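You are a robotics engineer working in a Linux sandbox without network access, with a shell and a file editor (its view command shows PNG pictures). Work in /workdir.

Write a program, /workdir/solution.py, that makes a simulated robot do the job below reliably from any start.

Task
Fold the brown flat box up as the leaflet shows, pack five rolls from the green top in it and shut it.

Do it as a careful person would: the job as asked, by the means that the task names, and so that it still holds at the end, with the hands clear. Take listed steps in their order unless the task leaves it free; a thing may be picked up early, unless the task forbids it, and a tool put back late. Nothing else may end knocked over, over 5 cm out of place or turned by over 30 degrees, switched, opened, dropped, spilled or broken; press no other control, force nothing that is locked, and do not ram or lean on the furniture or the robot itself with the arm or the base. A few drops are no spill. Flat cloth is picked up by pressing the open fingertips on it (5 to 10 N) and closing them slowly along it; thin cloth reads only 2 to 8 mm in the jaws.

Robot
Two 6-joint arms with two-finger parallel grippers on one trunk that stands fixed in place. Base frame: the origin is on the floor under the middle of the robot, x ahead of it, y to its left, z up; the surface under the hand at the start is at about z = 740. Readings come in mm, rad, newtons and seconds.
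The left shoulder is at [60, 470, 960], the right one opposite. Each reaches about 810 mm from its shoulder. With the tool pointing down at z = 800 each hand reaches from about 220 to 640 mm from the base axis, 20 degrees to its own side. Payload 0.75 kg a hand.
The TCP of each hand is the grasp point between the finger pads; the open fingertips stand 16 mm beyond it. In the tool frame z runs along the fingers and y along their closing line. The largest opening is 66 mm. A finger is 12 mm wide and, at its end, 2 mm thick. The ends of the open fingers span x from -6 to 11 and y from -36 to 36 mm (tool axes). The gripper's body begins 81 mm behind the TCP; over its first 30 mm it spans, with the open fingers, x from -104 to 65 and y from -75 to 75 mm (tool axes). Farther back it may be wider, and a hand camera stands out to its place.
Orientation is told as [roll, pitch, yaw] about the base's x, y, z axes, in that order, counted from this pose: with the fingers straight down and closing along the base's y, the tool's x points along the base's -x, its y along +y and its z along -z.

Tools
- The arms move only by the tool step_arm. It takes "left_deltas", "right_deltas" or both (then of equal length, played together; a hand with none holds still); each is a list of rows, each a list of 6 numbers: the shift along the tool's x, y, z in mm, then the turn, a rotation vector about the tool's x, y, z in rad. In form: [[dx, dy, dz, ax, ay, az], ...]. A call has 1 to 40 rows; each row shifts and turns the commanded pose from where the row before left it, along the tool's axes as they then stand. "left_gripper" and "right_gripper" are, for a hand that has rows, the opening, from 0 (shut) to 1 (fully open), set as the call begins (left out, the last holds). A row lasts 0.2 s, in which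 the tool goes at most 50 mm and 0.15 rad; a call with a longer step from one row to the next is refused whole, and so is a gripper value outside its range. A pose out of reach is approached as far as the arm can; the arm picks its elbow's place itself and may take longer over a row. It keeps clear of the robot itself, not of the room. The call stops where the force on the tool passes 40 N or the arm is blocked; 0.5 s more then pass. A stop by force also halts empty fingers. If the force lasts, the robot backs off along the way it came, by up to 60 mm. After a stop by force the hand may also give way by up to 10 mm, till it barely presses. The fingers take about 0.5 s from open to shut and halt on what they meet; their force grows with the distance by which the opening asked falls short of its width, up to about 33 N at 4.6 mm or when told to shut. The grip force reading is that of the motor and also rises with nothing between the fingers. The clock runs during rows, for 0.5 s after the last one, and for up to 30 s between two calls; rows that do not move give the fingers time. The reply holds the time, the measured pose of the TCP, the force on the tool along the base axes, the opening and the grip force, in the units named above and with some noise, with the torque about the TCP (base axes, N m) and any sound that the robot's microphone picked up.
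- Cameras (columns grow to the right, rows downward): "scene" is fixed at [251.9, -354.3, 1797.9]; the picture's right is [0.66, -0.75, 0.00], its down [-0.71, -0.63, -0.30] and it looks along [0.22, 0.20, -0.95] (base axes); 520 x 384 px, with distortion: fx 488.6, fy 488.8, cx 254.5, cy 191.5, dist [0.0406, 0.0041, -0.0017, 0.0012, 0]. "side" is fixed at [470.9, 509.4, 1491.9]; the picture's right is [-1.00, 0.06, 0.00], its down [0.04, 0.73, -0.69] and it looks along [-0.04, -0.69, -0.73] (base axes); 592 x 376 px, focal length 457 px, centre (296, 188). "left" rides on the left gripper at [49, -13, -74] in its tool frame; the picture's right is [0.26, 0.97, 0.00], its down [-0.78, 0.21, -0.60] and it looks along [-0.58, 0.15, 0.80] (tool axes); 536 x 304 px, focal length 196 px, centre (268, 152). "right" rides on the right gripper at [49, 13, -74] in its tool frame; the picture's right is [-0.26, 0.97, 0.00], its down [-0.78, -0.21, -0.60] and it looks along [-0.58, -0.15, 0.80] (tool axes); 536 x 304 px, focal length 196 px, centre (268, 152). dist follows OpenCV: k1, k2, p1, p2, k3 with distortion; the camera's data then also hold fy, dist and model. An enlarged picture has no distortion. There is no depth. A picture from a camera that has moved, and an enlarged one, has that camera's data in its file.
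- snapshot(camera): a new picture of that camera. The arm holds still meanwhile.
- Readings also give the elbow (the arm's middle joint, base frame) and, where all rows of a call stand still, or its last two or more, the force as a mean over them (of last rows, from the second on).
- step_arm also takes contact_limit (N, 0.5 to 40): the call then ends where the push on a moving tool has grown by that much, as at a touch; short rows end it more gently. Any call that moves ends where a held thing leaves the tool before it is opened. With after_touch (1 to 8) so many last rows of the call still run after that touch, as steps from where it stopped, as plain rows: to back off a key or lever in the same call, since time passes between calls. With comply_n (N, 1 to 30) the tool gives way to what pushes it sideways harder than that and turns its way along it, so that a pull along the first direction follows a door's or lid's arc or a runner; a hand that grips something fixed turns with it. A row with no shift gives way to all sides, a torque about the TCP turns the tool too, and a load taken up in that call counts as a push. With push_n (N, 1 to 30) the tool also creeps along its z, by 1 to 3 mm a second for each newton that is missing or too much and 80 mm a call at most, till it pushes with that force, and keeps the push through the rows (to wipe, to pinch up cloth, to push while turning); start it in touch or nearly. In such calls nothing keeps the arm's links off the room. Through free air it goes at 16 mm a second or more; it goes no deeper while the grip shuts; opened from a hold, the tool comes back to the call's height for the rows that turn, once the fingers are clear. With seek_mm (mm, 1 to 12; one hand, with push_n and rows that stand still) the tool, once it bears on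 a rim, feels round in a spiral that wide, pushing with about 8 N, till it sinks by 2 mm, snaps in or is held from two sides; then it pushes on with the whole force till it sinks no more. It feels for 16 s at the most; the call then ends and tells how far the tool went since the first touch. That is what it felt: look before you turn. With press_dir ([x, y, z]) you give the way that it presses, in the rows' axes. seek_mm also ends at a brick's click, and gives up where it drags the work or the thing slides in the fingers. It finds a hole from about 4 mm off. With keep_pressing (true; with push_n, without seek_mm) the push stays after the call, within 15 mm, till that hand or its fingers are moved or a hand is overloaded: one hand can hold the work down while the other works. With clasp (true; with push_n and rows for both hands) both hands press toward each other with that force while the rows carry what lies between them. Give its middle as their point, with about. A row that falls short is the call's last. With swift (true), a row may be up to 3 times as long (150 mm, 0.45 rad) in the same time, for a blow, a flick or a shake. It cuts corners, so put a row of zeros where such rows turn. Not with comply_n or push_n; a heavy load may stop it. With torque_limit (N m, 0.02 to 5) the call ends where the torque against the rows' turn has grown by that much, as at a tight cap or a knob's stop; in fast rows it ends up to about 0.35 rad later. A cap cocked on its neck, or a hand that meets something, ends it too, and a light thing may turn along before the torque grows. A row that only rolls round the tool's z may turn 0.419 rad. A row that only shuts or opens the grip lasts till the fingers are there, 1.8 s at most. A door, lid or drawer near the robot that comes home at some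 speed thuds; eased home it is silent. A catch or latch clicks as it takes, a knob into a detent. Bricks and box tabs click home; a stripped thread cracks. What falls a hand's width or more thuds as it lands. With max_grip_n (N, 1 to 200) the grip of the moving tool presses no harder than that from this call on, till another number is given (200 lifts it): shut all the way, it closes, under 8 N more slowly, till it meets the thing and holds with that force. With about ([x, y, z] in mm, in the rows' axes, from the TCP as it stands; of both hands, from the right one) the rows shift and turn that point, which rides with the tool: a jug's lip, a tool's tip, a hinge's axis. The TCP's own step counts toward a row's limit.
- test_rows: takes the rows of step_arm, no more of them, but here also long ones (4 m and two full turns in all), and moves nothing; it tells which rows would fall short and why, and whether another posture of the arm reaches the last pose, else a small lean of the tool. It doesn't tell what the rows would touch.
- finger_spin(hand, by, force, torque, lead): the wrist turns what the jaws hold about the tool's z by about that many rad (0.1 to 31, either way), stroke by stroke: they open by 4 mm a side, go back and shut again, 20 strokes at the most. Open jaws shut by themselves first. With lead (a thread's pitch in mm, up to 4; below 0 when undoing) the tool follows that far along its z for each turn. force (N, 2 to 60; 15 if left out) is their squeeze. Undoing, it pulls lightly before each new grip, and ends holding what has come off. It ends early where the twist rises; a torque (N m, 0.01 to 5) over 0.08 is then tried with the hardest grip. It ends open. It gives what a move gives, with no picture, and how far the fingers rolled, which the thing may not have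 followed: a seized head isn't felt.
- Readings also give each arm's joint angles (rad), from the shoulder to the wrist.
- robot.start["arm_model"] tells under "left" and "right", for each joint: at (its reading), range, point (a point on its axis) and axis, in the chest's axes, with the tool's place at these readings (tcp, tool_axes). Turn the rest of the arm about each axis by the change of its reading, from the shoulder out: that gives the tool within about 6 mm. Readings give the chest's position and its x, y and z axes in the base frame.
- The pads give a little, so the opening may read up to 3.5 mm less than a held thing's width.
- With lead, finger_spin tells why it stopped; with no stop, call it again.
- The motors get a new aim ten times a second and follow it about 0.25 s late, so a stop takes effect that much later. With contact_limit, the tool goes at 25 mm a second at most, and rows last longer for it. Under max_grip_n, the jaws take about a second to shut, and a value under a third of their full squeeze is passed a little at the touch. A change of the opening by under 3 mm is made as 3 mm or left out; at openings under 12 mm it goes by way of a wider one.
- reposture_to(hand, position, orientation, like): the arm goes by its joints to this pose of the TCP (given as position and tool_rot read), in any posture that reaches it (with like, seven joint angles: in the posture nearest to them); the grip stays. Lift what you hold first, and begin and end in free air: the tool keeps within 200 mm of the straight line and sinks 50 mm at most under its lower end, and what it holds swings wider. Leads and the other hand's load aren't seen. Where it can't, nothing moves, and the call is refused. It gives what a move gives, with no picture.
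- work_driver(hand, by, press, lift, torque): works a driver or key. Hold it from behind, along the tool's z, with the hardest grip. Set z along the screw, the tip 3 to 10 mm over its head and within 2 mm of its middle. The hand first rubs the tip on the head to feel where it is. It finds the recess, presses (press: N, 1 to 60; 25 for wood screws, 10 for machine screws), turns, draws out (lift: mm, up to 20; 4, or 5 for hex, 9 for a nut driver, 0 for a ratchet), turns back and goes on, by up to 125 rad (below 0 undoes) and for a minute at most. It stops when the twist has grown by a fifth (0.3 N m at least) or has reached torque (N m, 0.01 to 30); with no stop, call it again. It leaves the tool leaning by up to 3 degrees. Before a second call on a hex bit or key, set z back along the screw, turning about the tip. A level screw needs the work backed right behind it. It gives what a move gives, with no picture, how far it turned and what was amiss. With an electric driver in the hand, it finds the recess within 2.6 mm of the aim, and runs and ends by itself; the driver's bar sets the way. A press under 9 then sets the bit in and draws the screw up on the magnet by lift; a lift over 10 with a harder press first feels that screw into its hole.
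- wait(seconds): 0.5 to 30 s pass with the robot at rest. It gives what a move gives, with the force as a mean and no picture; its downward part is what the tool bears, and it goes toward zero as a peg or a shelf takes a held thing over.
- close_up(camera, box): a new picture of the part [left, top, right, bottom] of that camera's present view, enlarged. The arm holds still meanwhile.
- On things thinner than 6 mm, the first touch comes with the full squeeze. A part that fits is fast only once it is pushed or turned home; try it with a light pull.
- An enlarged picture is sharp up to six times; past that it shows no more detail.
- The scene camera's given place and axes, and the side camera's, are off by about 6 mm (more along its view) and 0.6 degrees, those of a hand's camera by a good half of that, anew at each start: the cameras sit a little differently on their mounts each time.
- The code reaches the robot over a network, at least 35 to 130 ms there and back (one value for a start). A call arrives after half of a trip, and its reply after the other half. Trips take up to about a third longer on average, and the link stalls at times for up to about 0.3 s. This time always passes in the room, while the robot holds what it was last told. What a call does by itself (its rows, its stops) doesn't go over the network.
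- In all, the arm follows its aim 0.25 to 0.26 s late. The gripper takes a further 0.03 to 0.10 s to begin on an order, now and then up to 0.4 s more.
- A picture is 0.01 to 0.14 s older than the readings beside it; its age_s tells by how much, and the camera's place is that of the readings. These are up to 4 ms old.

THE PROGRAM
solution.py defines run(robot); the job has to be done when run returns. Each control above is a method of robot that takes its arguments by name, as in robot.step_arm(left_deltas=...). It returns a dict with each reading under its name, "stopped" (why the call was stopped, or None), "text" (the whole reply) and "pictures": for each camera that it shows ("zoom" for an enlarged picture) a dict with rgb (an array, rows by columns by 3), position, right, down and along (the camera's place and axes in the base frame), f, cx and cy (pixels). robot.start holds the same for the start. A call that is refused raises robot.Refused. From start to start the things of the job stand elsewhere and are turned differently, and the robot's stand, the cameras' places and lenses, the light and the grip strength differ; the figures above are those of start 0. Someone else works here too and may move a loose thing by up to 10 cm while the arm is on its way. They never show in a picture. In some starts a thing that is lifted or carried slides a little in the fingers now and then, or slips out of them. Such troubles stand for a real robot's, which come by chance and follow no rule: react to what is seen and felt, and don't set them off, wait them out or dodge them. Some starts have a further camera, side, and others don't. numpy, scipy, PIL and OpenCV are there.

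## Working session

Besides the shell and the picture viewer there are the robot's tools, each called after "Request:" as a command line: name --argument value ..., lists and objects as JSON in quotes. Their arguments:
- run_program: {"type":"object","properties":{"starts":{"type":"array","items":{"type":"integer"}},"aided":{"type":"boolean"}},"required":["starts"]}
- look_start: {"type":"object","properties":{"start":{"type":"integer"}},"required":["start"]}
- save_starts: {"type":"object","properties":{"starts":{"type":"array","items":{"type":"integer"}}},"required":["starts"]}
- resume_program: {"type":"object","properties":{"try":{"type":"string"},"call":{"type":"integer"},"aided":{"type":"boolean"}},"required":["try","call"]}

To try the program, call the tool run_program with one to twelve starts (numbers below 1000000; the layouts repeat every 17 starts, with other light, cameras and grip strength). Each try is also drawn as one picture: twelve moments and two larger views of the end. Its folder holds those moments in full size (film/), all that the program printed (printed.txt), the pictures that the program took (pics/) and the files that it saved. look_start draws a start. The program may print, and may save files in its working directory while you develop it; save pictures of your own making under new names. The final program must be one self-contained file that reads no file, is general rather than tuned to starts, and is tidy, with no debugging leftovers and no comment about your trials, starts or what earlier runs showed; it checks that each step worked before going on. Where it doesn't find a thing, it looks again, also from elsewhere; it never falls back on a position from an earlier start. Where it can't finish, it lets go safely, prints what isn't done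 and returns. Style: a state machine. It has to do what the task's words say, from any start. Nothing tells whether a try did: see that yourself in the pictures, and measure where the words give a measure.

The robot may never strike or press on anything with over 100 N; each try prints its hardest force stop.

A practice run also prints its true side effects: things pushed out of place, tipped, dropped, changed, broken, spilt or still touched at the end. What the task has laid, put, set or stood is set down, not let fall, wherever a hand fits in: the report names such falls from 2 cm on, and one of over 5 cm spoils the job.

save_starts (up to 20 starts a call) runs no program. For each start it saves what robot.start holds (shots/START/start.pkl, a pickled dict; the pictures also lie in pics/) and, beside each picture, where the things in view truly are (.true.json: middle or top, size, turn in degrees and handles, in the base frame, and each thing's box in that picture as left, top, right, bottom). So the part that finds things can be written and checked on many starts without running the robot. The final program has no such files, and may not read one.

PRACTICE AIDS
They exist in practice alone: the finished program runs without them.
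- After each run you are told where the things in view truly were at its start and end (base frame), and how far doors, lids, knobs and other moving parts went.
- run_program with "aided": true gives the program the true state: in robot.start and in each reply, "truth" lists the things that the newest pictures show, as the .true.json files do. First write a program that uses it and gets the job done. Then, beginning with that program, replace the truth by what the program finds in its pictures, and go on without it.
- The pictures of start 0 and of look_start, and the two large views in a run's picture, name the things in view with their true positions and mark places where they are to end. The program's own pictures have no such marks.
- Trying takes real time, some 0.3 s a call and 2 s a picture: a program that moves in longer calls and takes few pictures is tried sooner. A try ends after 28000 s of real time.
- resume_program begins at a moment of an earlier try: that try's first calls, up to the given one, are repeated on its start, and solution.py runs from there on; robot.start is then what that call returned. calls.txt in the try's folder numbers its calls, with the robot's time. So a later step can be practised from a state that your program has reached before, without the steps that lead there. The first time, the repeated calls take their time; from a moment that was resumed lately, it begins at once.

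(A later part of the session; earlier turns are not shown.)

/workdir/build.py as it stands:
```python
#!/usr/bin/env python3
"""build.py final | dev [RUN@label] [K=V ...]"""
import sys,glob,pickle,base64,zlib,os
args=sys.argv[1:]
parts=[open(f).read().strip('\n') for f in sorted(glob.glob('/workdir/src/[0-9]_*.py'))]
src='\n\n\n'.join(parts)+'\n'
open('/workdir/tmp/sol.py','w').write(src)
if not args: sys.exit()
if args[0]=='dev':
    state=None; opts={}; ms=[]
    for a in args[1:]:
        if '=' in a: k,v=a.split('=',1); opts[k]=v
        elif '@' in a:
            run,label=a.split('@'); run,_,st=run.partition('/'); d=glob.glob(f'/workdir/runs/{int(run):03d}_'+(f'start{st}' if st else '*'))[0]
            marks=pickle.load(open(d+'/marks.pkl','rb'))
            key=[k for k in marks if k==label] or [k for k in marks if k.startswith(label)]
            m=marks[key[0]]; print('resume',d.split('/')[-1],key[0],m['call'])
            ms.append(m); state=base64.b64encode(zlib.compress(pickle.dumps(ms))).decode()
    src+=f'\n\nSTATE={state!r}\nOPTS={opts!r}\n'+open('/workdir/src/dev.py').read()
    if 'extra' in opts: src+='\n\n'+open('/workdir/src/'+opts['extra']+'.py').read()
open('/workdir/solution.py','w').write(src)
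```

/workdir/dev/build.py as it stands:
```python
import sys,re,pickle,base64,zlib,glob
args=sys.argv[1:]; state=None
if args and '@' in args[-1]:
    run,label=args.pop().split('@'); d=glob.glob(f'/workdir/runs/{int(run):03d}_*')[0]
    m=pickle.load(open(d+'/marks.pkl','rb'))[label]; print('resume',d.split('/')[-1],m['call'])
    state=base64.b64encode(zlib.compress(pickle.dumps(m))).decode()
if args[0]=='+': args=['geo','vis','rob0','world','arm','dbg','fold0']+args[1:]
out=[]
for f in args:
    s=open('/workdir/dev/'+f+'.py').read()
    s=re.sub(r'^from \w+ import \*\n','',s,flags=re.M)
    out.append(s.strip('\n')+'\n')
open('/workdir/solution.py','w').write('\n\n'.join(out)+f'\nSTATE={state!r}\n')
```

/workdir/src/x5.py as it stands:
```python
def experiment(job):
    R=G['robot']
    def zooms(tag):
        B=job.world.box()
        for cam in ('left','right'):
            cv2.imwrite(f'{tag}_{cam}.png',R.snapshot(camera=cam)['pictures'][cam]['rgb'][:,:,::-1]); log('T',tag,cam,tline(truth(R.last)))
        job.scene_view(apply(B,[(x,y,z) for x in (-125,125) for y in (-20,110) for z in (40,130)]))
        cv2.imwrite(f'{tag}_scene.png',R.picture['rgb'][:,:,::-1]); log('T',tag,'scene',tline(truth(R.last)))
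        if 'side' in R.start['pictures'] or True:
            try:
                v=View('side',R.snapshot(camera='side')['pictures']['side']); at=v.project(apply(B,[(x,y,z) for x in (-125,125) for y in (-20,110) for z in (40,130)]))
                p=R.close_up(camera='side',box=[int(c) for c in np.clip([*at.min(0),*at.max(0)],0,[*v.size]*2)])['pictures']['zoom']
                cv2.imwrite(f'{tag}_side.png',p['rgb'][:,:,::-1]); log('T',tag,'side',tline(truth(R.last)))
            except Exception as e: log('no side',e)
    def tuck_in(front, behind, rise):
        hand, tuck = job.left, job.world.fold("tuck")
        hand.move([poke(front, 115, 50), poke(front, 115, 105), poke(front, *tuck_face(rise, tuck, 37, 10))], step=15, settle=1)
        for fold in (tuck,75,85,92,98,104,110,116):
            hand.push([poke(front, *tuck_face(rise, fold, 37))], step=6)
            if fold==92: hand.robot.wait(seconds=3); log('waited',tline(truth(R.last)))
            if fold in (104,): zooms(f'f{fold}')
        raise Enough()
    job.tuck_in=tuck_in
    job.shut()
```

```bash
cd /workdir; cat src/5_moves.py src/dev.py
```

```text
# ----------------------------------------------------------------------------------------------------------- moves

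PRESSED = -0.5
MOST_ROLL = 47
PAD_SLOPE = 5.0
BACK_SLOPE = 24.7
FLAP_ALONG = {"near side": 0, "far side": -45, "near wing": -227, "far wing": -245, "tuck": 0, "rim": 0}


def up(mm):
    return shift(0, 0, mm)


def span(length, pin, fold, roll):
    """With the inner fingertip `pin` before the crease: the opening at which the outer finger meets the flap, and
    how far up its pad the flap's edge is."""
    over = length * sin(fold - roll) - pin * sin(roll) - HALF * cos(roll)
    if fold - roll > 90 - PAD_SLOPE:
        return (pin * sin(fold) + HALF + HALF * cos(fold)) / sin(fold - roll), over
    reach = (length * cos(fold) + pin) * cos(roll) + (length * sin(fold) - HALF) * sin(roll)
    return reach + HALF * sin(fold - roll) - sin(PAD_SLOPE) * over, over


def rest_after(fold):
    """Where a crease springs back to from a fold."""
    return max(0.59 * (fold - 15), 0.0)


class FlapPass:
    """One pass of one hand over a flap: the inner finger pins the card, the outer one rolls the flap up and over.
    On a flat flap, `outer` (0 to 1) shifts the press from the inner finger to the outer one."""

    def __init__(self, across, name, outer):
        self.across, self.hand, self.name, self.slid = across, across.hand, name, False
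        self.length = FLAP_LENGTH[name]
        self.outward = unit((across.frame[:3, 3] - SHOULDER[self.hand.name])[:2]) @ across.frame[:2, 0]
        self.start = max(self.hand.world.fold(name), 0.0)
        extent = span(self.length, 0, self.start, 0)[0]
        self.pin = min(61 - extent, 12 if self.start < 8 else 0.8 * self.length)
        self.width = min(extent + self.pin + (5 if self.start < 38 else 11), OPEN)
        self.outer = outer if self.start < 6 else 0.0
        self.roll = np.interp(self.start, (6, 10, 30), (-2.4, -1.5, 1)) - 1.2 * self.outer

    def over(self, height=None):
        if height is None:
            height = max(self.length * sin(self.start) + 14, 30)
        return self.across.inner(vec(-self.pin, 0, height), self.roll, self.width)

    def lean(self):
        """The lean along the crease that keeps the wrist from lying straight as the hand rolls."""
        def bend(lean):
            poses = (self.across.inner(vec(-20, 0, 30), roll, 2, lean) for roll in range(25, 53, 7))
            return min(0.4, *(0 if (q := joints_for(self.hand.name, pose)) is None else q[4] for pose in poses))
        return max((0, 10, -10), key=lambda lean: bend(lean) - abs(lean) * 1e-3)

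    def draw_in(self):
        """Draws the outer fingertip along the top against the flap's edge, so that the inner one lands as far from
        the crease as the jaws allow. Away from the shoulder the fingertip digs in, and is eased until it slides."""
        hand, at = self.hand, self.across.side * self.width / 2

        def pose(height):
            return self.across.outer(vec(self.width - self.pin, 0, height - HALF), -6.5, self.width)

        down = hand.plan([pose(0)], 3, 0.05) + hand.plan([pose(-1)], 0.5, 0.1, 5, at)
        self.pin += 9
        digs = self.outward < 0.3
        hand.send(down + hand.plan([pose(-1)], 2, 0.1, -2 if digs else 5, at))
        for _ in range(3):
            if digs and self.across.inner_tip()[0] + self.pin > 4:
                hand.push([pose(-1)], press=hand.press - 4, at=at)

    def land(self):
        hand = self.hand
        at = -self.across.side * self.width * np.interp(self.start, (6, 10, 30), (0.25, 0.45, 0.5)) * (1 - self.outer)
        hand.move([self.over()], settle=1)
        hand.move([self.over(5)], step=15, settle=2, tolerance=0.8)
        if self.name == "rim" or self.outer:
            self.draw_in()
        hand.send(hand.plan([self.over(0)], 4, 0.1) + hand.plan([self.over(PRESSED)], 0.3, 0.1, 14, at))
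        if not 21 < hand.force < 28:
            hand.push([self.over(PRESSED)], press=np.clip(39 - hand.force, 4, 24), at=at)

    def fold(self, last):
        """Folds the flap toward `last` as far as this hold allows; gives how far that is."""
        hand, across, length, start = self.hand, self.across, self.length, self.start
        side, lean = across.side, self.lean()
        press = min(hand.press, 14) + np.interp(self.outward, (-0.7, 0, 0.7), (-2, 1, 5))
        tip, pin, pull, first = self.pin, self.pin, 0.0, []
        if start < 38:
            hand.set_width(self.width - 14, rows=1, grip=8)
            tip, pin, pull = -across.inner_tip()[0], hand.width + 0.5 - span(length, 0, start, 0)[0], 3.0
            self.slid = start < 6 and tip < 1.5
            first = hand.plan([across.inner(vec(-tip - pull, 0, PRESSED), self.roll, hand.width)], 2, 0.025,
                              press, -side * hand.width / 4)
        over = span(length, pin, start, 0)[1]
        most = next((roll for roll in range(MOST_ROLL, 20, -3)
                     if spare_reach(hand.name, across.inner(vec(-tip - 6, 0, 0), roll, 15, lean)) > 12), 20)
        rolls = np.linspace(0, most, 48)
        folds = [a + min(math.degrees(math.asin(min((over + pin * sin(a) + HALF * cos(a)) / length, 1))), 80)
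                 for a in rolls]
        end = last if folds[-1] - most > 43 else min(folds[-1], last)
        pad = most + PAD_SLOPE
        while span(length, pin, end, most)[0] < 3 or (
                end > 140 and (length * cos(end) + pin) * cos(pad) + (length * sin(end) - HALF) * sin(pad) < 0):
            end -= 1

        def at(fold):
            roll = np.interp(fold, folds, rolls)
            width = span(length, pin, fold, roll)[0]
            point = vec(-tip - pull * (1 + min((fold - start) / 40, 1)), 0, PRESSED)
            return across.inner(point, roll, width, lean * np.clip((roll - 12) / 20, 0, 1)), width

        stops = np.linspace(start, end, math.ceil((end - start) / 22) + 1)
        for a, b in zip(stops, stops[1:]):
            width, press = at(b)[1], max(press - max(hand.force - 30, 0) - 1.5 * (a > 60), 6)
            path = hand.plan([at(fold)[0] for fold in np.linspace(a, b, 4)[1:]], 4, 0.035 if a < 25 else 0.06,
                             press, -side * width / 2)
            grip = 5 if self.name == "rim" and a > 30 else 9 if b < 70 else 13
            try:
                hand.send(first + path, max(width - (6 if b < 100 else 1.5), 0), grip)
            except Setback:
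                end = (a + b) / 2
                break
            if self.name == "rim" and a < 6 and hand.width < 61.5:
                end, self.slid = b, hand.grip > 3
                break
            first = []
        tip, pull = -across.inner_tip()[0], 0.0
        hand.push([at(end)[0]], press=4, at=-side * hand.width / 2)
        back = max(rest_after(end), start) - 6
        for fold in np.linspace(end, back, math.ceil((end - back) / 24) + 1)[1:]:
            pose, width = at(fold)
            hand.push([pose], width + 1, FULL_GRIP, step=8, twist=0.1, press=3, at=-side * width / 2)
        hand.send(hand.plan([up(3) @ pose], 2, 0.1) + hand.plan([up(length + 14) @ pose], 25, 0.1))
        return end


FINGERTIP = np.array([(x, y, 0) for x in (-4.65, 4.65) for y in (0, 3.1)])


def ear_pose(hand, name, fold, width=20.0, gap=0.0):
    """One fingertip low on the outer face of an ear that stands at this fold, leaning away from the other hand."""
    s, e = (1 if "far" in name else -1), (1 if "front" in name else -1)
    box, ear = hand.world.box(), panel_frames({PANELS[name][0]: 77, name: fold})[name]
    point, normal = apply(ear, vec(118.5 * s, 126 * e, -HALF)), -ear[:3, 2]
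    lean = turn_deg(EY, s * np.interp(fold, (20, 70, 140), (5, 0, -16)))
    pose = within_reach(hand.name, box @ about(point, lean) @ pointing(point, -90 * e, 24, 180), 19)
    if pose is None:
        raise Setback(f"the {name} is out of reach")
    clear = (-(FINGERTIP * (1, -s * e, 1)) @ (inverse(box) @ pose)[:3, :3].T @ normal).max()
    aside = box[:3, :3] @ (normal * clear + s * gap * EX)
    return frame(pos=aside) @ pose @ shift(0, s * e * width / 2, 0)


def ear_view(name):
    """Where a hand looks at an ear from, in the box's frame."""
    s, e = (1 if "far" in name else -1), (1 if "front" in name else -1)
    return pointing(vec(50 * s - 20, 125 * e, 100), -75 * e, 10)


def lip_point(front, lip, r, off=0.0):
    """A point on the outer face of the rim and inner wall, r from the rim's crease (the front crease's frame)."""
    return (WALL * xz(front) + RIM * xz(front + min(0.75 * lip, 90)) + (r - RIM) * xz(front + lip)
            + (HALF + off) * xz(front + lip - 90))


def front_folds(front, lip):
    rim = min(0.75 * lip, 82)
    return {"front": front, "rim": rim, "inner": lip - rim}


def side_pose(box, name, r, fold, out=0.0, lift=0.0):
    """The right hand astride a side wall, r from its crease, leaning to the back."""
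    s = 1 if "far" in name else -1
    tip = vec(s * (106.5 + r * cos(fold) + out), -25, r * sin(fold) + lift)
    return box @ about(tip, turn_deg(EY, s * (90 - fold))) @ pointing(tip, 90, 25, 180)


def paddle(across, back, lid, at=134.0, width=OPEN):
    """The back of the inner finger under the lid, `at` from its crease."""
    roll = -45
    end = WALL * xz(back) + LID * xz(back + lid) + HALF * xz(back + lid - 90)
    tip = end - (LID - at) * xz(max(back + lid, 90 + BACK_SLOPE + roll))
    return across.inner(tip + 3.1 * xz(roll) * np.clip((160 - back - lid) / 50, 0, 1), roll, width)


def poke(across, y, z, roll=-50):
    """Shut fingertips that come from before the front wall, at a point of the box's middle plane."""
    return across.inner(vec(y - 81.6, 0, z - HALF) + 3.1 * xz(roll), roll, 0)


def tuck_face(rise, fold, r, off=0.0):
    """y and z of a point on the tuck flap's outer face, with the lid risen by an angle from shut."""
    way = rise - fold
    return (vec(-81.6 + LID * cos(rise), 54.2 + LID * sin(rise)) + r * vec(cos(way), sin(way))
            + (HALF + off) * vec(-sin(way), cos(way)))


def is_in(box, point):
    return (np.abs(apply(inverse(box), vec(*point, 0))[:2]) < (106, 81)).all()


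def floor_at(box, point):
    return TABLE_Z + CARD if is_in(box, point) else TABLE_Z


def roll_hold(hand, point, tilt, others, box):
    """The pose in which a hand, so much tilted, has a roll with its fingers clear of other rolls and walls, or None."""
    if np.linalg.norm(point - SHOULDER[hand][:2]) > 600 + HAND * sin(tilt):
        return None
    outward, spare = bearing(point - SHOULDER[hand][:2]), 12 if tilt < 42 else 5
    for toward in outward + np.array(sorted(range(-85, 91, 5), key=abs)):
        pose = pointing(vec(*point, floor_at(box, point) + 13), toward, tilt) @ shift(0, 0, 6)
        parts = apply(pose, [(TIP[0], side * 39, 8) for side in (1, -1)] + [(65, y, -81) for y in (-45, 0, 45)])
        low = parts[parts[:, 2] < TABLE_Z + ROLL_HEIGHT + 12, :2]
        if (all(np.linalg.norm(low - other, axis=1).min() > ROLL_RADIUS + 15 for other in others)
                and clear_of_walls(box, pose) and all(is_handy(hand, up(z) @ pose, spare) for z in (0, 65))):
            return pose
    return None


def clear_of_walls(box, pose):
    """Whether the open fingers stay off the walls of the box as the tool comes straight down to a pose."""
    fingers = apply(inverse(box) @ pose, [finger_section(side, 62, back) for side in (1, -1) for back in (0, 25, 48)])
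    beyond = np.maximum(np.abs(fingers[..., 0]) - 106, np.abs(fingers[..., 1] + 2.5) - 75)
    return (beyond < 0).all() or (beyond > 13).all()
# ================= DEV HOOKS =================
import sys,pickle,base64,zlib,time,traceback,copy
np.set_printoptions(linewidth=200,suppress=True,precision=1)
SHORT={'right side':'near side','left side':'far side','right front ear':'near front ear','left front ear':'far front ear','right back ear':'near back ear','left back ear':'far back ear','front wall':'front','wall top':'rim','inner wall':'inner','back wall':'back','lid':'lid','lid flap':'tuck','right lid wing':'near wing','left lid wing':'far wing'}
def truth(reply):
    out={}
    for t in reply.get('truth',None) or []:
        n=t['name']
        if n=='brown flat box': out['box']=(*t['centre'],(t['yaw']+360)%360-180,t['tilt'])
        elif 'now' in t and n.startswith('brown'): out[SHORT.get(n[15:],n[15:])]=t['now']
        elif n=='roll': out.setdefault('rolls',[]).append((*t['centre'],t.get('tilt',0)))
    return out
def brief(n): return ''.join(w[0] for w in n.split()).upper() if ' ' in n else n
LOGF=open('log.txt','w'); LOOKF=open('looks.pkl','wb'); MARKS={}; G={}
def log(*a): print(*a,file=LOGF); LOGF.flush()
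def where():
    f=sys._getframe(2); names=[]
    while f and len(names)<2:
        n=f.f_code.co_name
        if n not in ('send','push','move','settle','set_width','travel','g','dev_send','look','observe','look_from','dev_see','wrapped','<lambda>','scene_view'): names.append(f'{n}:{f.f_lineno}')
        f=f.f_back
    return names[0]
def tline(tr):
    b=tr.get('box')
    return ' '.join(f'{brief(k)}={v:.0f}' for k,v in sorted(tr.items()) if k not in('box','rolls') and abs(v)>0.6)+(f' box {b[0]:.0f} {b[1]:.0f} {b[3]:.0f}'+(f' UP {b[2]:.0f} {b[4]}' if b[2]>742 or b[4]>1 else '') if b else '')
class Counted:
    def __init__(self,robot,n=0): self._r=robot; self.n=n; self.start=robot.start; self.Refused=robot.Refused; self.last=robot.start; self.picture=None
    def __getattr__(self,k):
        f=getattr(self._r,k)
        def g(**kw):
            self.n+=1
            r=self.last=f(**kw)
            if 'left_ft_force' in r:
                if r['stopped']: log('   stop;',r['stopped'],'forces before',G.get('F'),'after',r['left_ft_force'],r['right_ft_force'])
                G['F']=r['left_ft_force'],r['right_ft_force']
            if k in('snapshot','close_up'): self.picture=list(r['pictures'].values())[0]
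            if k=='step_arm':
                name='left' if 'left_deltas' in kw else 'right'; job=G['job']; hand=getattr(job,name)
                q=joints_for(name,pose_read(r,name),hand.aim); q=hand.q if q is None else q
                B=inverse(job.world.box()); T=B@job.world.tool(name,q); w=r[name+'_width']
                tip=apply(T,TIP); miss=tip-apply(B@hand.goal,TIP); F=B[:3,:3]@np.array(r[name+'_ft_force'])
                f0=lambda v:','.join(f'{x:.0f}' for x in v)
                extra=' '.join(f'[{kk[:60]}: {str(v)[:75]}]' for kk,v in r.items() if (kk not in self.start and kk!='truth' and 'joints allow' not in kk and 'mean force' not in kk and 'stops so far' not in kk and 'stopped in' not in kk) or (kk=='stopped' and v))
                log(f"{self.n} {r['t']:.0f}s {where()} {name[0].upper()}{len(kw[name+'_deltas'])} tip {f0(tip)} miss {f0(miss)} w{w:.0f} g{r[name+'_grasp_force']:.0f} F{f0(F)} |",tline(truth(r)),extra)
            return r
        return g
_see=World.see
def dev_see(self,view,options=(),reach=12,earlier=()):
    R=G['robot']; tr=truth(R.last); before=dict(x=self.x.copy(),cov=self.cov.copy()); t0=time.time()
    ok=_see(self,view,options,reach,earlier); f=self.folds(); b=tr.get('box')
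    p={k:(cv2.imencode('.png',np.ascontiguousarray(v[:,:,::-1]))[1] if k=='rgb' else v) for k,v in R.picture.items()}
    pickle.dump(dict(n=R.n,where=where(),name=view.name,picture=p,hidden=np.packbits(view.hidden),joints=view.joints,mount=getattr(view,'mount',None),options=list(options),reach=reach,earlier=len(earlier),truth=tr,ok=ok,after=self.x.copy(),**before),LOOKF); LOOKF.flush()
    errs=' '.join(f'{brief(k)}={f[k]:.0f}/{tr[k]:.0f}' for k in HINGES if k in tr and (abs(f[k]-tr[k])>3 or (options and k in options[0]))) if tr else ' '.join(f'{brief(k)}={v:.0f}' for k,v in f.items() if abs(v)>0.6)
    log(f"{R.n} SEE {view.name} {where()} {'ok' if ok else 'FAIL'} clash {outline_clash(view,self.box_in(view),panel_frames(f)):.2f} {time.time()-t0:.1f}s box",
        f'{self.x[0]:.0f} {self.x[1]:.0f} {math.degrees(self.x[2]):.1f}', 'err',vec(self.x[0]-b[0],self.x[1]-b[1],math.degrees(self.x[2])-b[3]) if b else '',errs)
    if OPTS.get('truth')=='1' and tr:
        bad={k:tr[k] for k in HINGES if k in tr and abs(f[k]-tr[k])>5}
        if bad or not ok:
            self.x,self.cov=before['x'],before['cov']
            self.expect({k:tr[k] for k in HINGES if k in tr and (abs(tr[k]-self.fold(k))>2 or k in bad)},1.0)
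            if b and not ok and view.name!='scene':
                for i,(v,s) in enumerate(((b[0],3),(b[1],3),(math.radians(b[3]),0.02))): self.reset(i,v,s)
            ok2=_see(self,view,(),reach); log('    truth used',list(bad),ok2); ok=ok2 or bool(b)
    return ok
World.see=dev_see
def snapshot_job(job):
    d={k:v for k,v in job.__dict__.items() if k not in('robot','world','left','right','scene','pinning')}
    hands={h.name:{k:v for k,v in h.__dict__.items() if k not in('robot','world','other')} for h in (job.left,job.right)}
    scene={k:v for k,v in job.scene.__dict__.items() if not(isinstance(v,np.ndarray) and v.size>100)}
    return copy.deepcopy(dict(job=d,hands=hands,world=job.world.__dict__,scene=scene,pinning=job.pinning.name if job.pinning else None))
def restore_job(m,robot):
    job=Job.__new__(Job); job.creased={'near side','far side'}; job.__dict__.update(m['job']); job.robot=robot; job.world=World(); job.world.__dict__.update(m['world'])
    if len(job.world.x)==59: k=np.r_[0:23,29:59]; job.world.x=job.world.x[k]; job.world.cov=job.world.cov[np.ix_(k,k)]
    for n,d in m['hands'].items():
        h=Hand.__new__(Hand); h.__dict__.update(d); h.robot,h.world=robot,job.world; h.__dict__.setdefault("taken_at",None); h.__dict__.setdefault("cast",None); setattr(job,n,h)
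    job.left.other,job.right.other=job.right,job.left
    job.scene=View.__new__(View); job.scene.__dict__.update(m['scene']); job.pinning=getattr(job,m['pinning']) if m['pinning'] else None
    return job
def fingerprint(r):
    if 'right_position' in r: return np.array([*r['left_position'],*r['right_position'],r['t']])
    p=list(r['pictures'].values())[0]; return np.array([*p['position'],p['f'],p['cx'],p['cy'],p['rgb'].mean()])
def mismatch(m,r):
    if 'right_position' in r: return sum(np.abs(m['hands'][h]['reading'][:3,3]-r[h+'_position']).sum() for h in SHOULDER)
    return np.abs(m['print']-fingerprint(r)).sum()
def mark(label,state=None):
    key=f"{label}.{G['robot'].n}"; MARKS[key]=dict(snapshot_job(G['job']),call=G['robot'].n,state=state or label,print=fingerprint(G['robot'].last))
    pickle.dump(MARKS,open('marks.pkl','wb')); log('=== MARK',key,f"real {time.time()-G['t0']:.0f}")
class Enough(Exception): pass
def wrap_state(name):
    f=getattr(Job,name)
    def wrapped(self):
        mark(name)
        if name==OPTS.get('stop'): raise Enough()
        try: return f(self)
        except (*TROUBLES,G['robot'].Refused) as e:
            log('!!! SETBACK',name,e,' <- '.join(f'{x.name}:{x.lineno}' for x in traceback.extract_tb(e.__traceback__)[:0:-1]))
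            G['setbacks']=G.get('setbacks',0)+1
            if G['setbacks']>int(OPTS.get('setbacks',99)): raise Enough()
            raise
    setattr(Job,name,wrapped)
def shot(name,centre=(0,0,30),half=190):
    job=G['job']; job.scene_view(apply(job.world.box(),[np.array(centre)+half*vec(np.cos(a),np.sin(a),0) for a in np.arange(0,6.28,0.5)]))
    cv2.imwrite(name+'.png',G['robot'].picture['rgb'][:,:,::-1]); log('SHOT',name,tline(truth(G['robot'].last)),np.round(truth(G['robot'].last).get('rolls',[])).tolist())
real_run=run
def run(robot):
    G['t0']=time.time()
    for n in STEPS: wrap_state(n)
    if STATE and robot.start.get("t",1)>0:
        m=min(pickle.loads(zlib.decompress(base64.b64decode(STATE))),key=lambda m:mismatch(m,robot.start)); R=G['robot']=Counted(robot,m['call']); job=restore_job(m,R); state=OPTS.get('state',m['state'])
    else:
        R=G['robot']=Counted(robot); job=Job(R); state='survey'
    G['job']=job; log('start keys',list(robot.start)[:5])
    try:
        if 'experiment' in globals(): experiment(job)
        else: print('last state',work_through(job,state))
    except Enough: pass
    except Exception: log(traceback.format_exc()[-700:]); print(traceback.format_exc()[-300:])
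    shot('end'); log('END real',round(time.time()-G['t0']),'offsets',*(np.degrees(job.world.x[s]) for s in JOINT_OFFSET.values()))
    print('calls',R.n,'setbacks',G.get('setbacks',0)); print(' '*2600)
```

```bash
cd /workdir; cat src/4_rig.py; cat tuck.py; cat sum.sh; diff -r src_151 src
```

```text
# ------------------------------------------------------------------------------------------------------------ arms

LEVER = vec(450, 450, 350, 200, 200, 40)
STIFFNESS = vec(43, 265, 227, 10.4, 37, 10.4) * 1e3
FULL_GRIP = 200


def pose_read(reading, hand):
    rot = Rotation.from_euler("xyz", reading[hand + "_tool_rot"]).as_matrix() @ DOWN
    return frame(rot, reading[hand + "_position"])


def row_of(a, b):
    d = inverse(a) @ b
    return [float(x) for x in (*d[:3, 3], *rotvec_of(d[:3, :3]))]


class Hand:
    """One arm with its gripper and camera. It is led by its joints, ahead of them by what their friction takes."""

    def __init__(self, name, robot, world):
        self.name, self.robot, self.world = name, robot, world
        self.read(robot.start)
        self.learned = {1: np.zeros(6), -1: np.zeros(6)}
        self.taken_at, self.clicks, self.other, self.cast = None, 0, None, None
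        self.start_here()
        picture = robot.start["pictures"][name]
        self.given_mount, self.fitted_mount = inverse(self.reading) @ View(name, picture).given, None
        self.view(picture)

    def read(self, reading):
        self.reading = pose_read(reading, self.name)
        listed = np.delete(reading[self.name + "_joint angles"], 2)
        q = joints_for(self.name, self.reading, listed)
        self.q = listed if q is None or abs(listed[4]) < 0.1 else q
        self.width, self.grip = reading[self.name + "_width"], reading[self.name + "_grasp_force"]
        self.force = np.linalg.norm(reading[self.name + "_ft_force"])

    def start_here(self):
        self.sent, self.aim = self.reading, self.q.copy()
        self.way, self.lag, self.run_up, self.press = np.zeros(6), np.zeros(6), np.zeros(6), 0.0

    def drop_plans(self):
        """Forgets what was planned and not played."""
        commanded = joints_for(self.name, self.sent, self.q)
        self.aim, self.press = self.q.copy(), 0.0
        self.lag = np.zeros(6) if commanded is None else np.clip(self.q - commanded, -0.03, 0.03)

    @property
    def pose(self):
        return self.world.tool(self.name, self.q)

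    @property
    def goal(self):
        return self.world.tool(self.name, self.aim)

    def joints(self, pose):
        offset = self.world.x[JOINT_OFFSET[self.name]]
        q = joints_for(self.name, pose, self.aim + offset)
        if q is None:
            raise Setback(f"a pose is out of the {self.name} hand's reach")
        return q - offset

    def wrist_turn(self, pose):
        """How far the last joint is turned at a pose; large where it is out of reach."""
        q = joints_for(self.name, pose)
        return 9.0 if q is None else abs(q[5])

    def friction_lag(self, q, way):
        behind = apply(arm_frames(self.name, q)[-1], vec(0, 0, -90))
        reach = np.linalg.norm((behind - SHOULDER[self.name])[:2])
        forward = vec(-4, -17, -6, -3, -7, -4) * 1e-3 + self.learned[1]
        backward = vec(3, max(12 + 0.1 * (reach - 280), 12), 10, 4, 3, 3) * 1e-3 + self.learned[-1]
        return np.where(way > 0, forward, backward)

    def plan(self, poses, step=30.0, twist=0.11, press=0.0, at=0.0):
        """Commands that carry the tool through true poses, at last pressing down with a point of its closing line."""
        commands, self.run_up = [], np.zeros(6)
        poses = spaced([self.goal] + list(poses), step, twist)
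        for pose, push in zip(poses, np.linspace(self.press, press, len(poses) + 1)[1:]):
            q = self.joints(pose)
            dq = q - self.aim
            way = np.where(np.abs(dq) < 1e-6, self.way, np.sign(dq))
            self.run_up = np.where(way == self.way, self.run_up, 0) + np.abs(dq)
            self.lag += np.clip(self.friction_lag(q, way) - self.lag, -8 * np.abs(dq), 8 * np.abs(dq))
            self.aim, self.way = q, way
            wrench = np.concatenate([-push * EZ, np.cross(pose[:3, :3] @ (TIP + at * EY), -push * EZ)])
            lead = jacobian(self.name, q).T @ wrench / STIFFNESS
            lead[1] *= np.interp(self.lag[1], (-0.01, 0.02), (1.0, 1.35))
            commands.append(arm_frames(self.name, q - self.lag + lead)[-1])
        self.press = press
        return commands

    def correction(self):
        """The next command that takes up what is left of the joints' misses."""
        miss = self.aim - self.q
        for j in np.flatnonzero(np.abs(miss) * LEVER > 0.5):
            way = np.sign(miss[j])
            ahead = self.q[j] - (self.aim[j] - self.lag[j])
            usual = self.friction_lag(self.aim, np.full(6, way))[j]
            if way != self.way[j] or way * (ahead - usual) > 0.004:
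                self.lag[j] = usual + way * 0.002
            else:
                self.lag[j] -= 0.8 * miss[j]
            self.way[j] = way
        return arm_frames(self.name, self.aim - self.lag)[-1]

    def send(self, commands, width=None, grip=None):
        """Plays commands, with an opening in mm and a limit on the grip in N."""
        orders, stops = {} if grip is None else {"max_grip_n": grip}, 0
        if width is not None:
            orders[self.name + "_gripper"] = float(np.clip(width / OPEN, 0, 1))
        while commands:
            commands = spaced([self.sent] + commands, 48, 0.14)
            part, commands = commands[:40], commands[40:]
            orders[self.name + "_deltas"] = [row_of(a, b) for a, b in zip([self.sent] + part, part)]
            reply = self.robot.step_arm(**orders)
            self.read(reply)
            self.other.read(reply)
            self.sent = part[-1]
            self.listen(reply)
            beyond = next((key for key in reply if "out of reach" in key), None)
            if reply["stopped"]:
                row, kept = re.search(r"row (\d+)", reply["stopped"]), self.other.sent
                self.other.sent = self.other.reading
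                self.reset_commands(reply)
                stops += 1
                if not ("left the tool" in reply["stopped"] and row) or self.taken_at is not None or stops > 4:
                    self.other.start_here()
                    self.start_here()
                    raise Setback(reply["stopped"])
                commands = part[int(row.group(1)) - 1:] + commands
                if self.other.press or self.other.width < 20:
                    self.other.send([kept])
            elif beyond:
                self.reset_commands(reply)
                self.start_here()
                raise Setback(beyond)

    def reset_commands(self, reply):
        """After a stop the commanded pose is not known; this makes it that of the readings."""
        place, angles, joints = (list(reply[f"{self.name}_{key}"]) for key in ("position", "tool_rot", "joint angles"))
        self.sent = self.reading
        with contextlib.suppress(self.robot.Refused):
            self.listen(self.robot.reposture_to(hand=self.name, position=place, orientation=angles, like=joints))

    def listen(self, reply):
        self.clicks += str(reply.get("heard", "")).count("click")

    def push(self, poses, width=None, grip=None, settle=0, tolerance=1.0, **way):
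        """Goes through poses, in touch with something or not, and corrects the last up to `settle` times."""
        self.send(self.plan(poses, **way), width, grip)
        self.settle(settle, tolerance)

    def move(self, poses, width=None, grip=None, settle=0, tolerance=1.0, **way):
        """Goes through poses in free air, and learns from the miss how the joints lag."""
        self.send(self.plan(poses, **way), width, grip)
        for j in np.flatnonzero(self.run_up > 0.02):
            self.learned[int(self.way[j])][j] += 0.4 * np.clip(self.q[j] - self.aim[j], -0.015, 0.015)
        self.settle(settle, tolerance)

    def settle(self, times, tolerance):
        for _ in range(times):
            mm, degrees = apart(self.goal @ shift(*TIP), self.pose @ shift(*TIP))
            if mm < tolerance and degrees < tolerance / 2:
                return
            self.send([self.correction()])

    def set_width(self, width, rows=2, grip=None):
        self.send([self.sent] * rows, width, grip)

    def travel(self, goal, width=None, above=110.0, then=(), **way):
        """Goes up, across and down to a pose, turning the wrist the way that keeps it off its stops."""
        a, b = self.pose, goal.copy()
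        a[2, 3], b[2, 3] = max(a[2, 3], TABLE_Z + above), max(b[2, 3], TABLE_Z + above)
        a, b = (pose if (near := within_reach(self.name, pose, 6)) is None else near for pose in (a, b))
        qa = self.joints(a) + self.world.x[JOINT_OFFSET[self.name]]
        qb = joints_for(self.name, b)
        if qb is None:
            raise Setback(f"a pose is out of the {self.name} hand's reach")
        if abs(qb[3]) > 2:
            qb = joints_for(self.name, b, np.zeros(6))
        path = [frame(arm_frames(self.name, qa + k * (qb - qa))[-1][:3, :3], a[:3, 3] + k * (b - a)[:3, 3])
                for k in np.linspace(0, 1, 7)]
        path = [pose if (near := within_reach(self.name, pose, 5)) is None else near for pose in path]
        grip = FULL_GRIP if self.taken_at is None else None
        self.move(path + [goal, *then], width, grip, step=45, twist=0.13, **way)

    def view(self, picture):
        view = View(self.name, picture, self.cast)
        if self.fitted_mount is None and self.width > OPEN - 4:
            self.fitted_mount = fit_mount(view, self.given_mount, self.width)
        q = joints_for(self.name, view.given @ inverse(self.given_mount), self.q)
        view.joints = self.q.copy() if q is None or abs(self.q[4]) < 0.1 else q
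        view.mount = self.given_mount if self.fitted_mount is None else self.fitted_mount
        view.pose = self.world.camera(view)
        return view

    def look(self):
        view = self.view(self.robot.snapshot(camera=self.name)["pictures"][self.name])
        view.hide(view.pose @ inverse(view.mount), self.width)
        view.hide(self.other.pose, self.other.width)
        return view


def jaws(base, side, point, roll, width, lean=0.0):
    """Jaws that close along a frame's x, with the inner fingertip at a point and the outer one rolled up."""
    rot = turn_deg(-EY, roll) @ turn_deg(EX, lean) @ np.column_stack([side * EY, side * EX, -EZ])
    return base @ frame(rot, point - rot @ (TIP - side * width / 2 * EY))


class Across:
    """Poses of a hand whose jaws close across one of the box's creases, in that crease's frame."""

    def __init__(self, hand, name, along=0.0, lean=0.0):
        self.hand, self.local, self.lean = hand, crease_frame(name, along), lean
        turns = {}
        for self.side in (1, -1):
            upright = within_reach(hand.name, self.inner(vec(0, 0, 20), 0, OPEN, 0))
            turns[self.side] = 9.0 if upright is None else hand.wrist_turn(upright)
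        self.side = min(turns, key=turns.get)

    @property
    def frame(self):
        return self.hand.world.box() @ self.local

    def inner(self, point, roll, width, lean=None):
        return jaws(self.frame, self.side, point, roll, width, self.lean if lean is None else lean)

    def middle(self, point, roll, width, lean=None):
        return self.inner(point - width / 2 * xz(roll), roll, width, lean)

    def outer(self, point, roll, width=OPEN, lean=None):
        return self.inner(point - width * xz(roll), roll, width, lean)

    def inner_tip(self):
        return apply(inverse(self.frame) @ self.hand.pose, TIP - self.side * self.hand.width / 2 * EY)
import re,glob,sys
for pat in sys.argv[1:]:
  for f in sorted(glob.glob(f'/workdir/runs/{pat}*/log.txt')):
    L=[l for l in open(f) if re.match(r'\d+ \d+s (tuck_in|lower_lid)',l)]
    out=[]; 
    i=next((k for k,l in enumerate(L) if 'tuck_in' in l),None)
    if i is None: continue
    def val(l,k): m=re.search(r'\b'+k+r'=(-?\d+)',l); return m.group(1) if m else '?'
    out.append('lid '+' '.join(val(l,'lid') for l in L[:i]))
    for l in L[i:i+9]:
        m=re.search(r'miss (\S+)',l).group(1).split(',')
        out.append(f"{'T' if 'tuck_in' in l else 'l'}{val(l,'back')}/{val(l,'lid')}/{val(l,'tuck')}"+(f"({m[1]})" if 'tuck_in' in l else ''))
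    print(f.split('/')[-2][:3],f.split('/')[-2][9:],' '.join(out))
#!/bin/bash
# sum.sh : setbacks and end of the newest batch
./v.sh "SETBACK|SHOT|Error|Trace" "FBE|NBE|NFE|FFE" 400 | sed -E 's/stopped in row ([0-9]+) \((left|right) hand\): the force[^;]*; the commanded pose is now the measured one/FORCE \2/; s/!!! SETBACK/!/; s/\[\[.*//' | cut -c1-170
diff -r src_151/2_vision.py src/2_vision.py
222,224c222,224
<             step = normals * (2 + 4 * scales)[:, None]
<             probes = np.stack([at + step, at - step], 1)
<             within = view.sample(mask, probes) > 0
---
>             steps = np.stack([normals, -normals], 1) * (2 + 4 * scales)[:, None, None]
>             probes = at[:, None] + steps
>             within, halfway = (view.sample(mask, places) > 0 for places in (probes, probes - 0.45 * steps))
226,228c226,228
<             seen = seen[(within[:, 0] != within[:, 1]) & view.shows(probes).all(1)]
<             agree += (seen > 0.5).all(1).sum()
<             clash += (seen < -0.5).any(1).sum()
---
>             on_outline = (within[:, 0] != within[:, 1]) & view.shows(probes).all(1)
>             agree += (seen > 0.5).all(1)[on_outline].sum()
>             clash += ((seen < -0.5) & (halfway == within)).any(1)[on_outline].sum()
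diff -r src_151/6_job.py src/6_job.py
37c37
<         self.rolls, self.green, self.packed = [], None, []
---
>         self.rolls, self.green, self.packed, self.creased = [], None, [], set()
78,88c78,88
<         """Looks at the box with a hand's camera; it may have slid by about `slack` since the last look."""
<         view = hand.look()
<         for mm, reach in ((slack, 12), (10, 40)):
<             self.world.loosen(mm, mm / 4)
<             if self.world.see(view, options, reach, earlier):
<                 break
<         else:
<             raise Setback("the box does not look as expected")
<         if hand.cast is None:
<             hand.cast = view.cast
<         return view
---
>         """Looks at the box with a hand's camera, if need be from farther back. It may have slid by about `slack`."""
>         for again in (False, True):
>             if again:
>                 hand.move([hand.goal @ shift(0, 0, -55)], step=20)
>             view = hand.look()
>             for mm, reach in ((slack, 12), (10, 40)):
>                 self.world.loosen(mm, mm / 4)
>                 if self.world.see(view, options, reach, earlier):
>                     hand.cast = view.cast if hand.cast is None else hand.cast
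>                     return view
>         raise Setback("the box does not look as expected")
251c251
<             if self.measure_flap(across, name) >= enough - (6 if reached > last - 5 else 0):
---
>             if self.measure_flap(across, name) >= enough - (6 if reached > last - 5 else 0) and name in self.creased:
257a258
>             self.creased.add(name)
472c473
<         path = [across.inner(44 * xz(fold) + 4.5 * EX, -45, 20) for fold in np.linspace(back - 30, 91, 6)]
---
>         path = [across.inner(44 * xz(fold) + 4.5 * EX, -45, 20) for fold in np.linspace(max(back - 20, 36), 91, 6)]
494c495
<         hand.move([poke(front, 115, 50), poke(front, 115, 105), poke(front, *tuck_face(rise, tuck, 32, 10))],
---
>         hand.move([poke(front, 115, 50), poke(front, 115, 105), poke(front, *tuck_face(rise, tuck, 37, 10))],
496,498c497,501
<         for folds in ((tuck, 80, 100), (118,)):
<             hand.push([poke(front, *tuck_face(rise, fold, 32)) for fold in folds], step=6, settle=1)
<         for aim, fold, r in ((20, 118, 30), (16, 114, 27), (12, 108, 22)):
---
>         for stages in (((tuck, 37), (80, 35), (100, 33)), ((118, 31),)):
>             hand.push([poke(front, *tuck_face(rise, fold, r)) for fold, r in stages], step=6, settle=1)
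>         if (hand.pose - hand.goal)[:3, 3] @ front.frame[:3, 0] > 4.5:
>             raise Setback("the tuck flap catches on the rim")
>         for aim, fold, r in ((24, 118, 31), (20, 118, 30), (16, 114, 27), (12, 108, 22)):
696c699
<             if self.world.fold(name) < enough - 6:
---
>             if self.world.fold(name) < enough - 6 or name not in self.creased:
802c805
<         for rise in (36, 30, 25):
---
>         for rise in (36, 32, 28):
866c869
<     "lip": Step("creasing the front wall's lip", "lip", [FRONT_OPTIONS]),
---
>     "lip": Step("creasing the front wall's lip", "lip", [options_for("rim")]),
diff -r src_151/dev.py src/dev.py
72c72
<     job=Job.__new__(Job); job.__dict__.update(m['job']); job.robot=robot; job.world=World(); job.world.__dict__.update(m['world'])
---
>     job=Job.__new__(Job); job.creased={'near side','far side'}; job.__dict__.update(m['job']); job.robot=robot; job.world=World(); job.world.__dict__.update(m['world'])
Only in src: x4.py
Only in src: x5.py
```

```bash
cd /workdir; sed -i 's/    job.tuck_in=tuck_in/    Job.tuck_in=staticmethod(tuck_in)/' src/x5.py; ./build.py dev 152/421@shut truth=0 setbacks=0 extra=x5; python3 tuck.py 152 150 | cut -c1-220
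```

```text
resume 152_start421 shut.836 836
152 412 lid 51 52 58 62 T90/63/66(0) T90/64/66(-1) T89/67/94(2) T89/67/97(0) T89/68/115(2) T89/67/116(1) l90/66/118 l90/67/119 l90/68/120
152 413 lid 49 54 59 65 T90/66/68(1) T90/66/68(-1) T90/69/93(2) T89/70/95(0) T89/70/112(3) T89/70/115(2) l90/69/118 T89/73/112(2) l90/72/113
152 414 lid 51 57 58 64 T90/64/70(-0) T90/64/70(-1) T90/66/95(3) T90/66/99(1) T90/66/113(3) T90/66/117(1) l90/66/119 l90/67/120 T89/72/112(3)
152 415 lid 53 58 63 T90/63/65(1) T90/63/65(0) T90/64/100(2) T90/64/102(-0) T90/64/113(2) T90/64/116(0) l90/64/118 l89/67/119 l88/70/120
152 416 lid 50 55 58 63 T90/64/65(0) T90/64/65(-1) T90/66/98(2) T90/66/100(0) T90/66/112(3) T90/66/115(0) l90/66/117 T90/70/111(2) l90/72/111
152 417 lid 54 60 66 T90/66/64(2) T90/67/64(-1) T90/69/89(3) T87/73/89(-0) T86/74/102(4) T86/74/107(2) l86/75/109 l86/75/110 l86/75/111
152 418 lid 52 58 63 64 T90/64/67(-0) T90/64/67(-1) T90/65/96(2) T90/65/97(-0) T90/65/110(3) T90/65/114(1) l90/65/116 l90/66/118 l88/72/119
152 419 lid 52 53 59 63 T90/64/67(1) T90/64/97(2) T90/64/99(-0) T90/64/112(3) T90/64/116(1) l90/64/118 l88/70/118 T86/77/105(3) l86/78/104
152 420 lid 51 53 58 63 T90/64/67(2) T90/64/67(0) T90/65/94(2) T90/65/96(0) T90/65/110(3) T90/65/114(1) l90/68/117 T90/71/111(2) l90/72/111
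152 421 lid 53 55 62 68 T90/69/65(-0) T90/69/65(-1) T90/72/87(3) T88/74/87(1) T86/78/91(7) T86/78/102(2) l86/78/103 T86/79/97(2) l87/82/95
152 422 lid 51 53 60 66 T90/67/75(1) T90/67/75(-1) T90/68/94(1) T90/68/96(-0) T90/68/112(2) T90/68/114(1) l90/69/116 T90/70/110(2) l90/71/110
152 423 lid 51 57 62 63 T90/63/54(1) T90/63/54(-0) T88/68/93(1) T88/70/93(1) T86/74/103(3) T86/74/107(2) l86/74/109 T86/75/105(1) l86/76/105
150 400 lid 51 52 57 63 T90/64/66(2) T90/64/66(-1) T89/68/97(1) T89/68/98(1) T89/68/115(3) T89/68/118(2) l90/67/121 l90/67/121 l90/67/121
150 401 lid 54 60 63 64 T90/64/68(1) T90/64/68(-0) T90/65/95(2) T90/65/96(1) T90/65/112(3) T90/65/117(0) l90/65/118 l89/68/120 l88/70/121
150 403 lid 51 53 59 65 T90/66/62(1) T90/66/62(-0) T90/67/91(3) T90/68/94(0) T86/72/102(4) T86/72/107(1) l86/75/108 T86/76/100(3) l86/78/100
150 404 lid 51 53 59 65 T90/66/67(0) T90/69/94(1) T90/69/97(-0) T89/70/113(3) T89/69/116(2) l90/68/119 T90/72/111(3) l90/72/112 l90/73/112
150 405 lid 52 56 58 64 T90/64/66(0) T90/65/66(-0) T90/67/94(2) T90/67/97(1) T90/67/112(3) T90/67/116(1) l90/67/117 l90/68/118 T88/73/107(4)
150 406 lid 51 54 60 65 T90/66/68(1) T90/66/68(-1) T90/68/90(2) T90/69/91(0) T89/70/110(3) T89/70/111(2) l89/70/112 T89/73/107(3) l89/74/107
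150 407 lid 50 53 60 64 T90/65/65(1) T90/66/65(-1) T90/67/93(2) T90/67/96(0) T90/67/110(3) T90/67/114(0) l90/68/116 T89/73/107(3) l90/74/108
150 408 lid 52 57 59 64 T90/64/68(0) T90/64/68(-1) T90/65/95(2) T90/65/98(-0) T90/65/110(3) T90/65/114(1) l90/65/118 l90/65/118 l87/73/119
150 409 lid 51 52 59 64 T90/64/66(-1) T90/65/66(-1) T90/67/95(3) T90/67/98(0) T90/67/112(4) T90/67/118(-0) l90/67/119 l90/68/121 l90/68/121
150 410 lid 52 58 63 T90/64/70(1) T90/64/70(-1) T90/65/94(2) T90/65/99(-1) T90/65/112(3) T90/65/116(0) l90/65/118 l90/65/119 l88/71/121
150 411 lid 50 53 56 61 T90/62/64(2) T90/62/64(1) T90/65/95(4) T90/66/99(1) T90/66/111(4) T90/66/112(3) l90/66/115 T90/70/110(4) l90/72/110
```

Request:
resume_program --try "152_start421" --call 836 --aided true

```text
start 421: the program ran to its end; ended at 1356 s after 33 calls; force stops 0; side effects: band box lid is still touched; band box flap is still touched; picture: runs/158_start421/film.png
truly, at the start (base frame, mm): brown flat box middle [479.0, -197.0, 741.0], turned 167.0 degrees; roll middle [503.0, 82.0, 750.0], turned 87.0 degrees; brown flat box inside top [478.0, -199.0, 743.0], turned 167.0 degrees; roll middle [321.0, 63.0, 750.0], turned -100.0 degrees; roll middle [521.0, 210.0, 750.0], turned 50.0 degrees; roll middle [374.0, 165.0, 750.0], turned -63.0 degrees; roll middle [406.0, 54.0, 750.0], turned 21.0 degrees; brown flat box right side middle [349.0, -168.0, 741.0], turned to 0.0 degrees (shut 90.0, open 0.0); brown flat box right front ear middle [372.0, -63.0, 741.0], turned to -0.0 degrees (shut 90.0, open 0.0); brown flat box right back ear middle [325.0, -273.0, 741.0], turned to 0.0 degrees (shut 90.0, open 0.0); brown flat box front wall middle [502.0, -92.0, 741.0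], turned to -0.0 degrees (shut 90.0, open 0.0); brown flat box wall top middle [509.0, -62.0, 741.0], turned to -0.0 degrees (shut 90.0, open 0.0); brown flat box inner wall middle [515.0, -34.0, 741.0], turned to -0.0 degrees (shut 90.0, open 0.0); brown flat box back wall middle [455.0, -303.0, 741.0], turned to -0.0 degrees (shut 90.0, open 0.0); brown flat box right lid wing middle [312.0, -380.0, 741.0], turned to 0.0 degrees (shut 90.0, open 0.0); brown flat box left side middle [609.0, -226.0, 741.0], turned to 0.0 degrees (shut 90.0, open 0.0)
truly, at the end (base frame, mm): brown flat box middle [402.0, 60.0, 741.0], turned -180.0 degrees; roll middle [451.0, 97.0, 753.0], turned 40.0 degrees; roll middle [355.0, 99.0, 753.0], turned -135.0 degrees; brown flat box lid flap middle [401.0, 122.0, 826.0], turned to 100.2 degrees (shut 90.0, open 0.0); brown flat box back wall middle [402.0, -23.0, 768.0], turned to 85.6 degrees (shut 90.0, open 0.0); brown flat box wall top middle [401.0, 139.0, 795.0], turned to 88.1 degrees (shut 90.0, open 0.0); brown flat box lid middle [402.0, 47.0, 821.0], turned to 74.0 degrees (shut 90.0, open 0.0); brown flat box inner wall middle [401.0, 135.0, 769.0], turned to 91.1 degrees (shut 90.0, open 0.0); brown flat box front wall middle [401.0, 142.0, 768.0], turned to 89.5 degrees (shut 90.0, open 0.0); brown flat box right back ear middle [324.0, -18.0, 768.0], turned to 89.3 degrees (shut 90.0, open 0.0); brown flat box right front ear middle [324.0, 139.0, 768.0], turned to 89.6 degrees (shut 90.0, open 0.0); brown flat box left lid wing middle [503.0, 57.0, 803.0], turned to 92.6 degrees (shut 90.0, open 0.0); brown flat box right lid wing middle [301.0, 57.0, 803.0], turned to 93.1 degrees (shut 90.0, open 0.0); brown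 flat box left side middle [508.0, 61.0, 768.0], turned to 89.5 degrees (shut 90.0, open 0.0); brown flat box right side middle [295.0, 60.0, 768.0], turned to 89.5 degrees (shut 90.0, open 0.0); box leaflet middle [776.0, -213.0, 873.0], turned -101.0 degrees
truly, parts that move: brown flat box right side turns from 90 (shut) to 0 (open) degrees: 0 at the start, 0 to 89.5 on the way, 89.5 at the end; brown flat box right front ear turns from 90 (shut) to 0 (open) degrees: -0 at the start, -0 to 89.6 on the way, 89.6 at the end; brown flat box right back ear turns from 90 (shut) to 0 (open) degrees: 0 at the start, 0 to 90 on the way, 89.3 at the end; brown flat box front wall turns from 90 (shut) to 0 (open) degrees: -0 at the start, -0 to 89.5 on the way, 89.5 at the end; brown flat box wall top turns from 90 (shut) to 0 (open) degrees: -0 at the start, -0 to 90.7 on the way, 88.1 at the end; brown flat box inner wall turns from 90 (shut) to 0 (open) degrees: -0 at the start, -0 to 91.1 on the way, 91.1 at the end; brown flat box back wall turns from 90 (shut) to 0 (open) degrees: -0 at the start, -0 to 90.5 on the way, 85.6 at the end; brown flat box right lid wing turns from 90 (shut) to 0 (open) degrees: 0 at the start, 0 to 93.1 on the way, 93.1 at the end
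```

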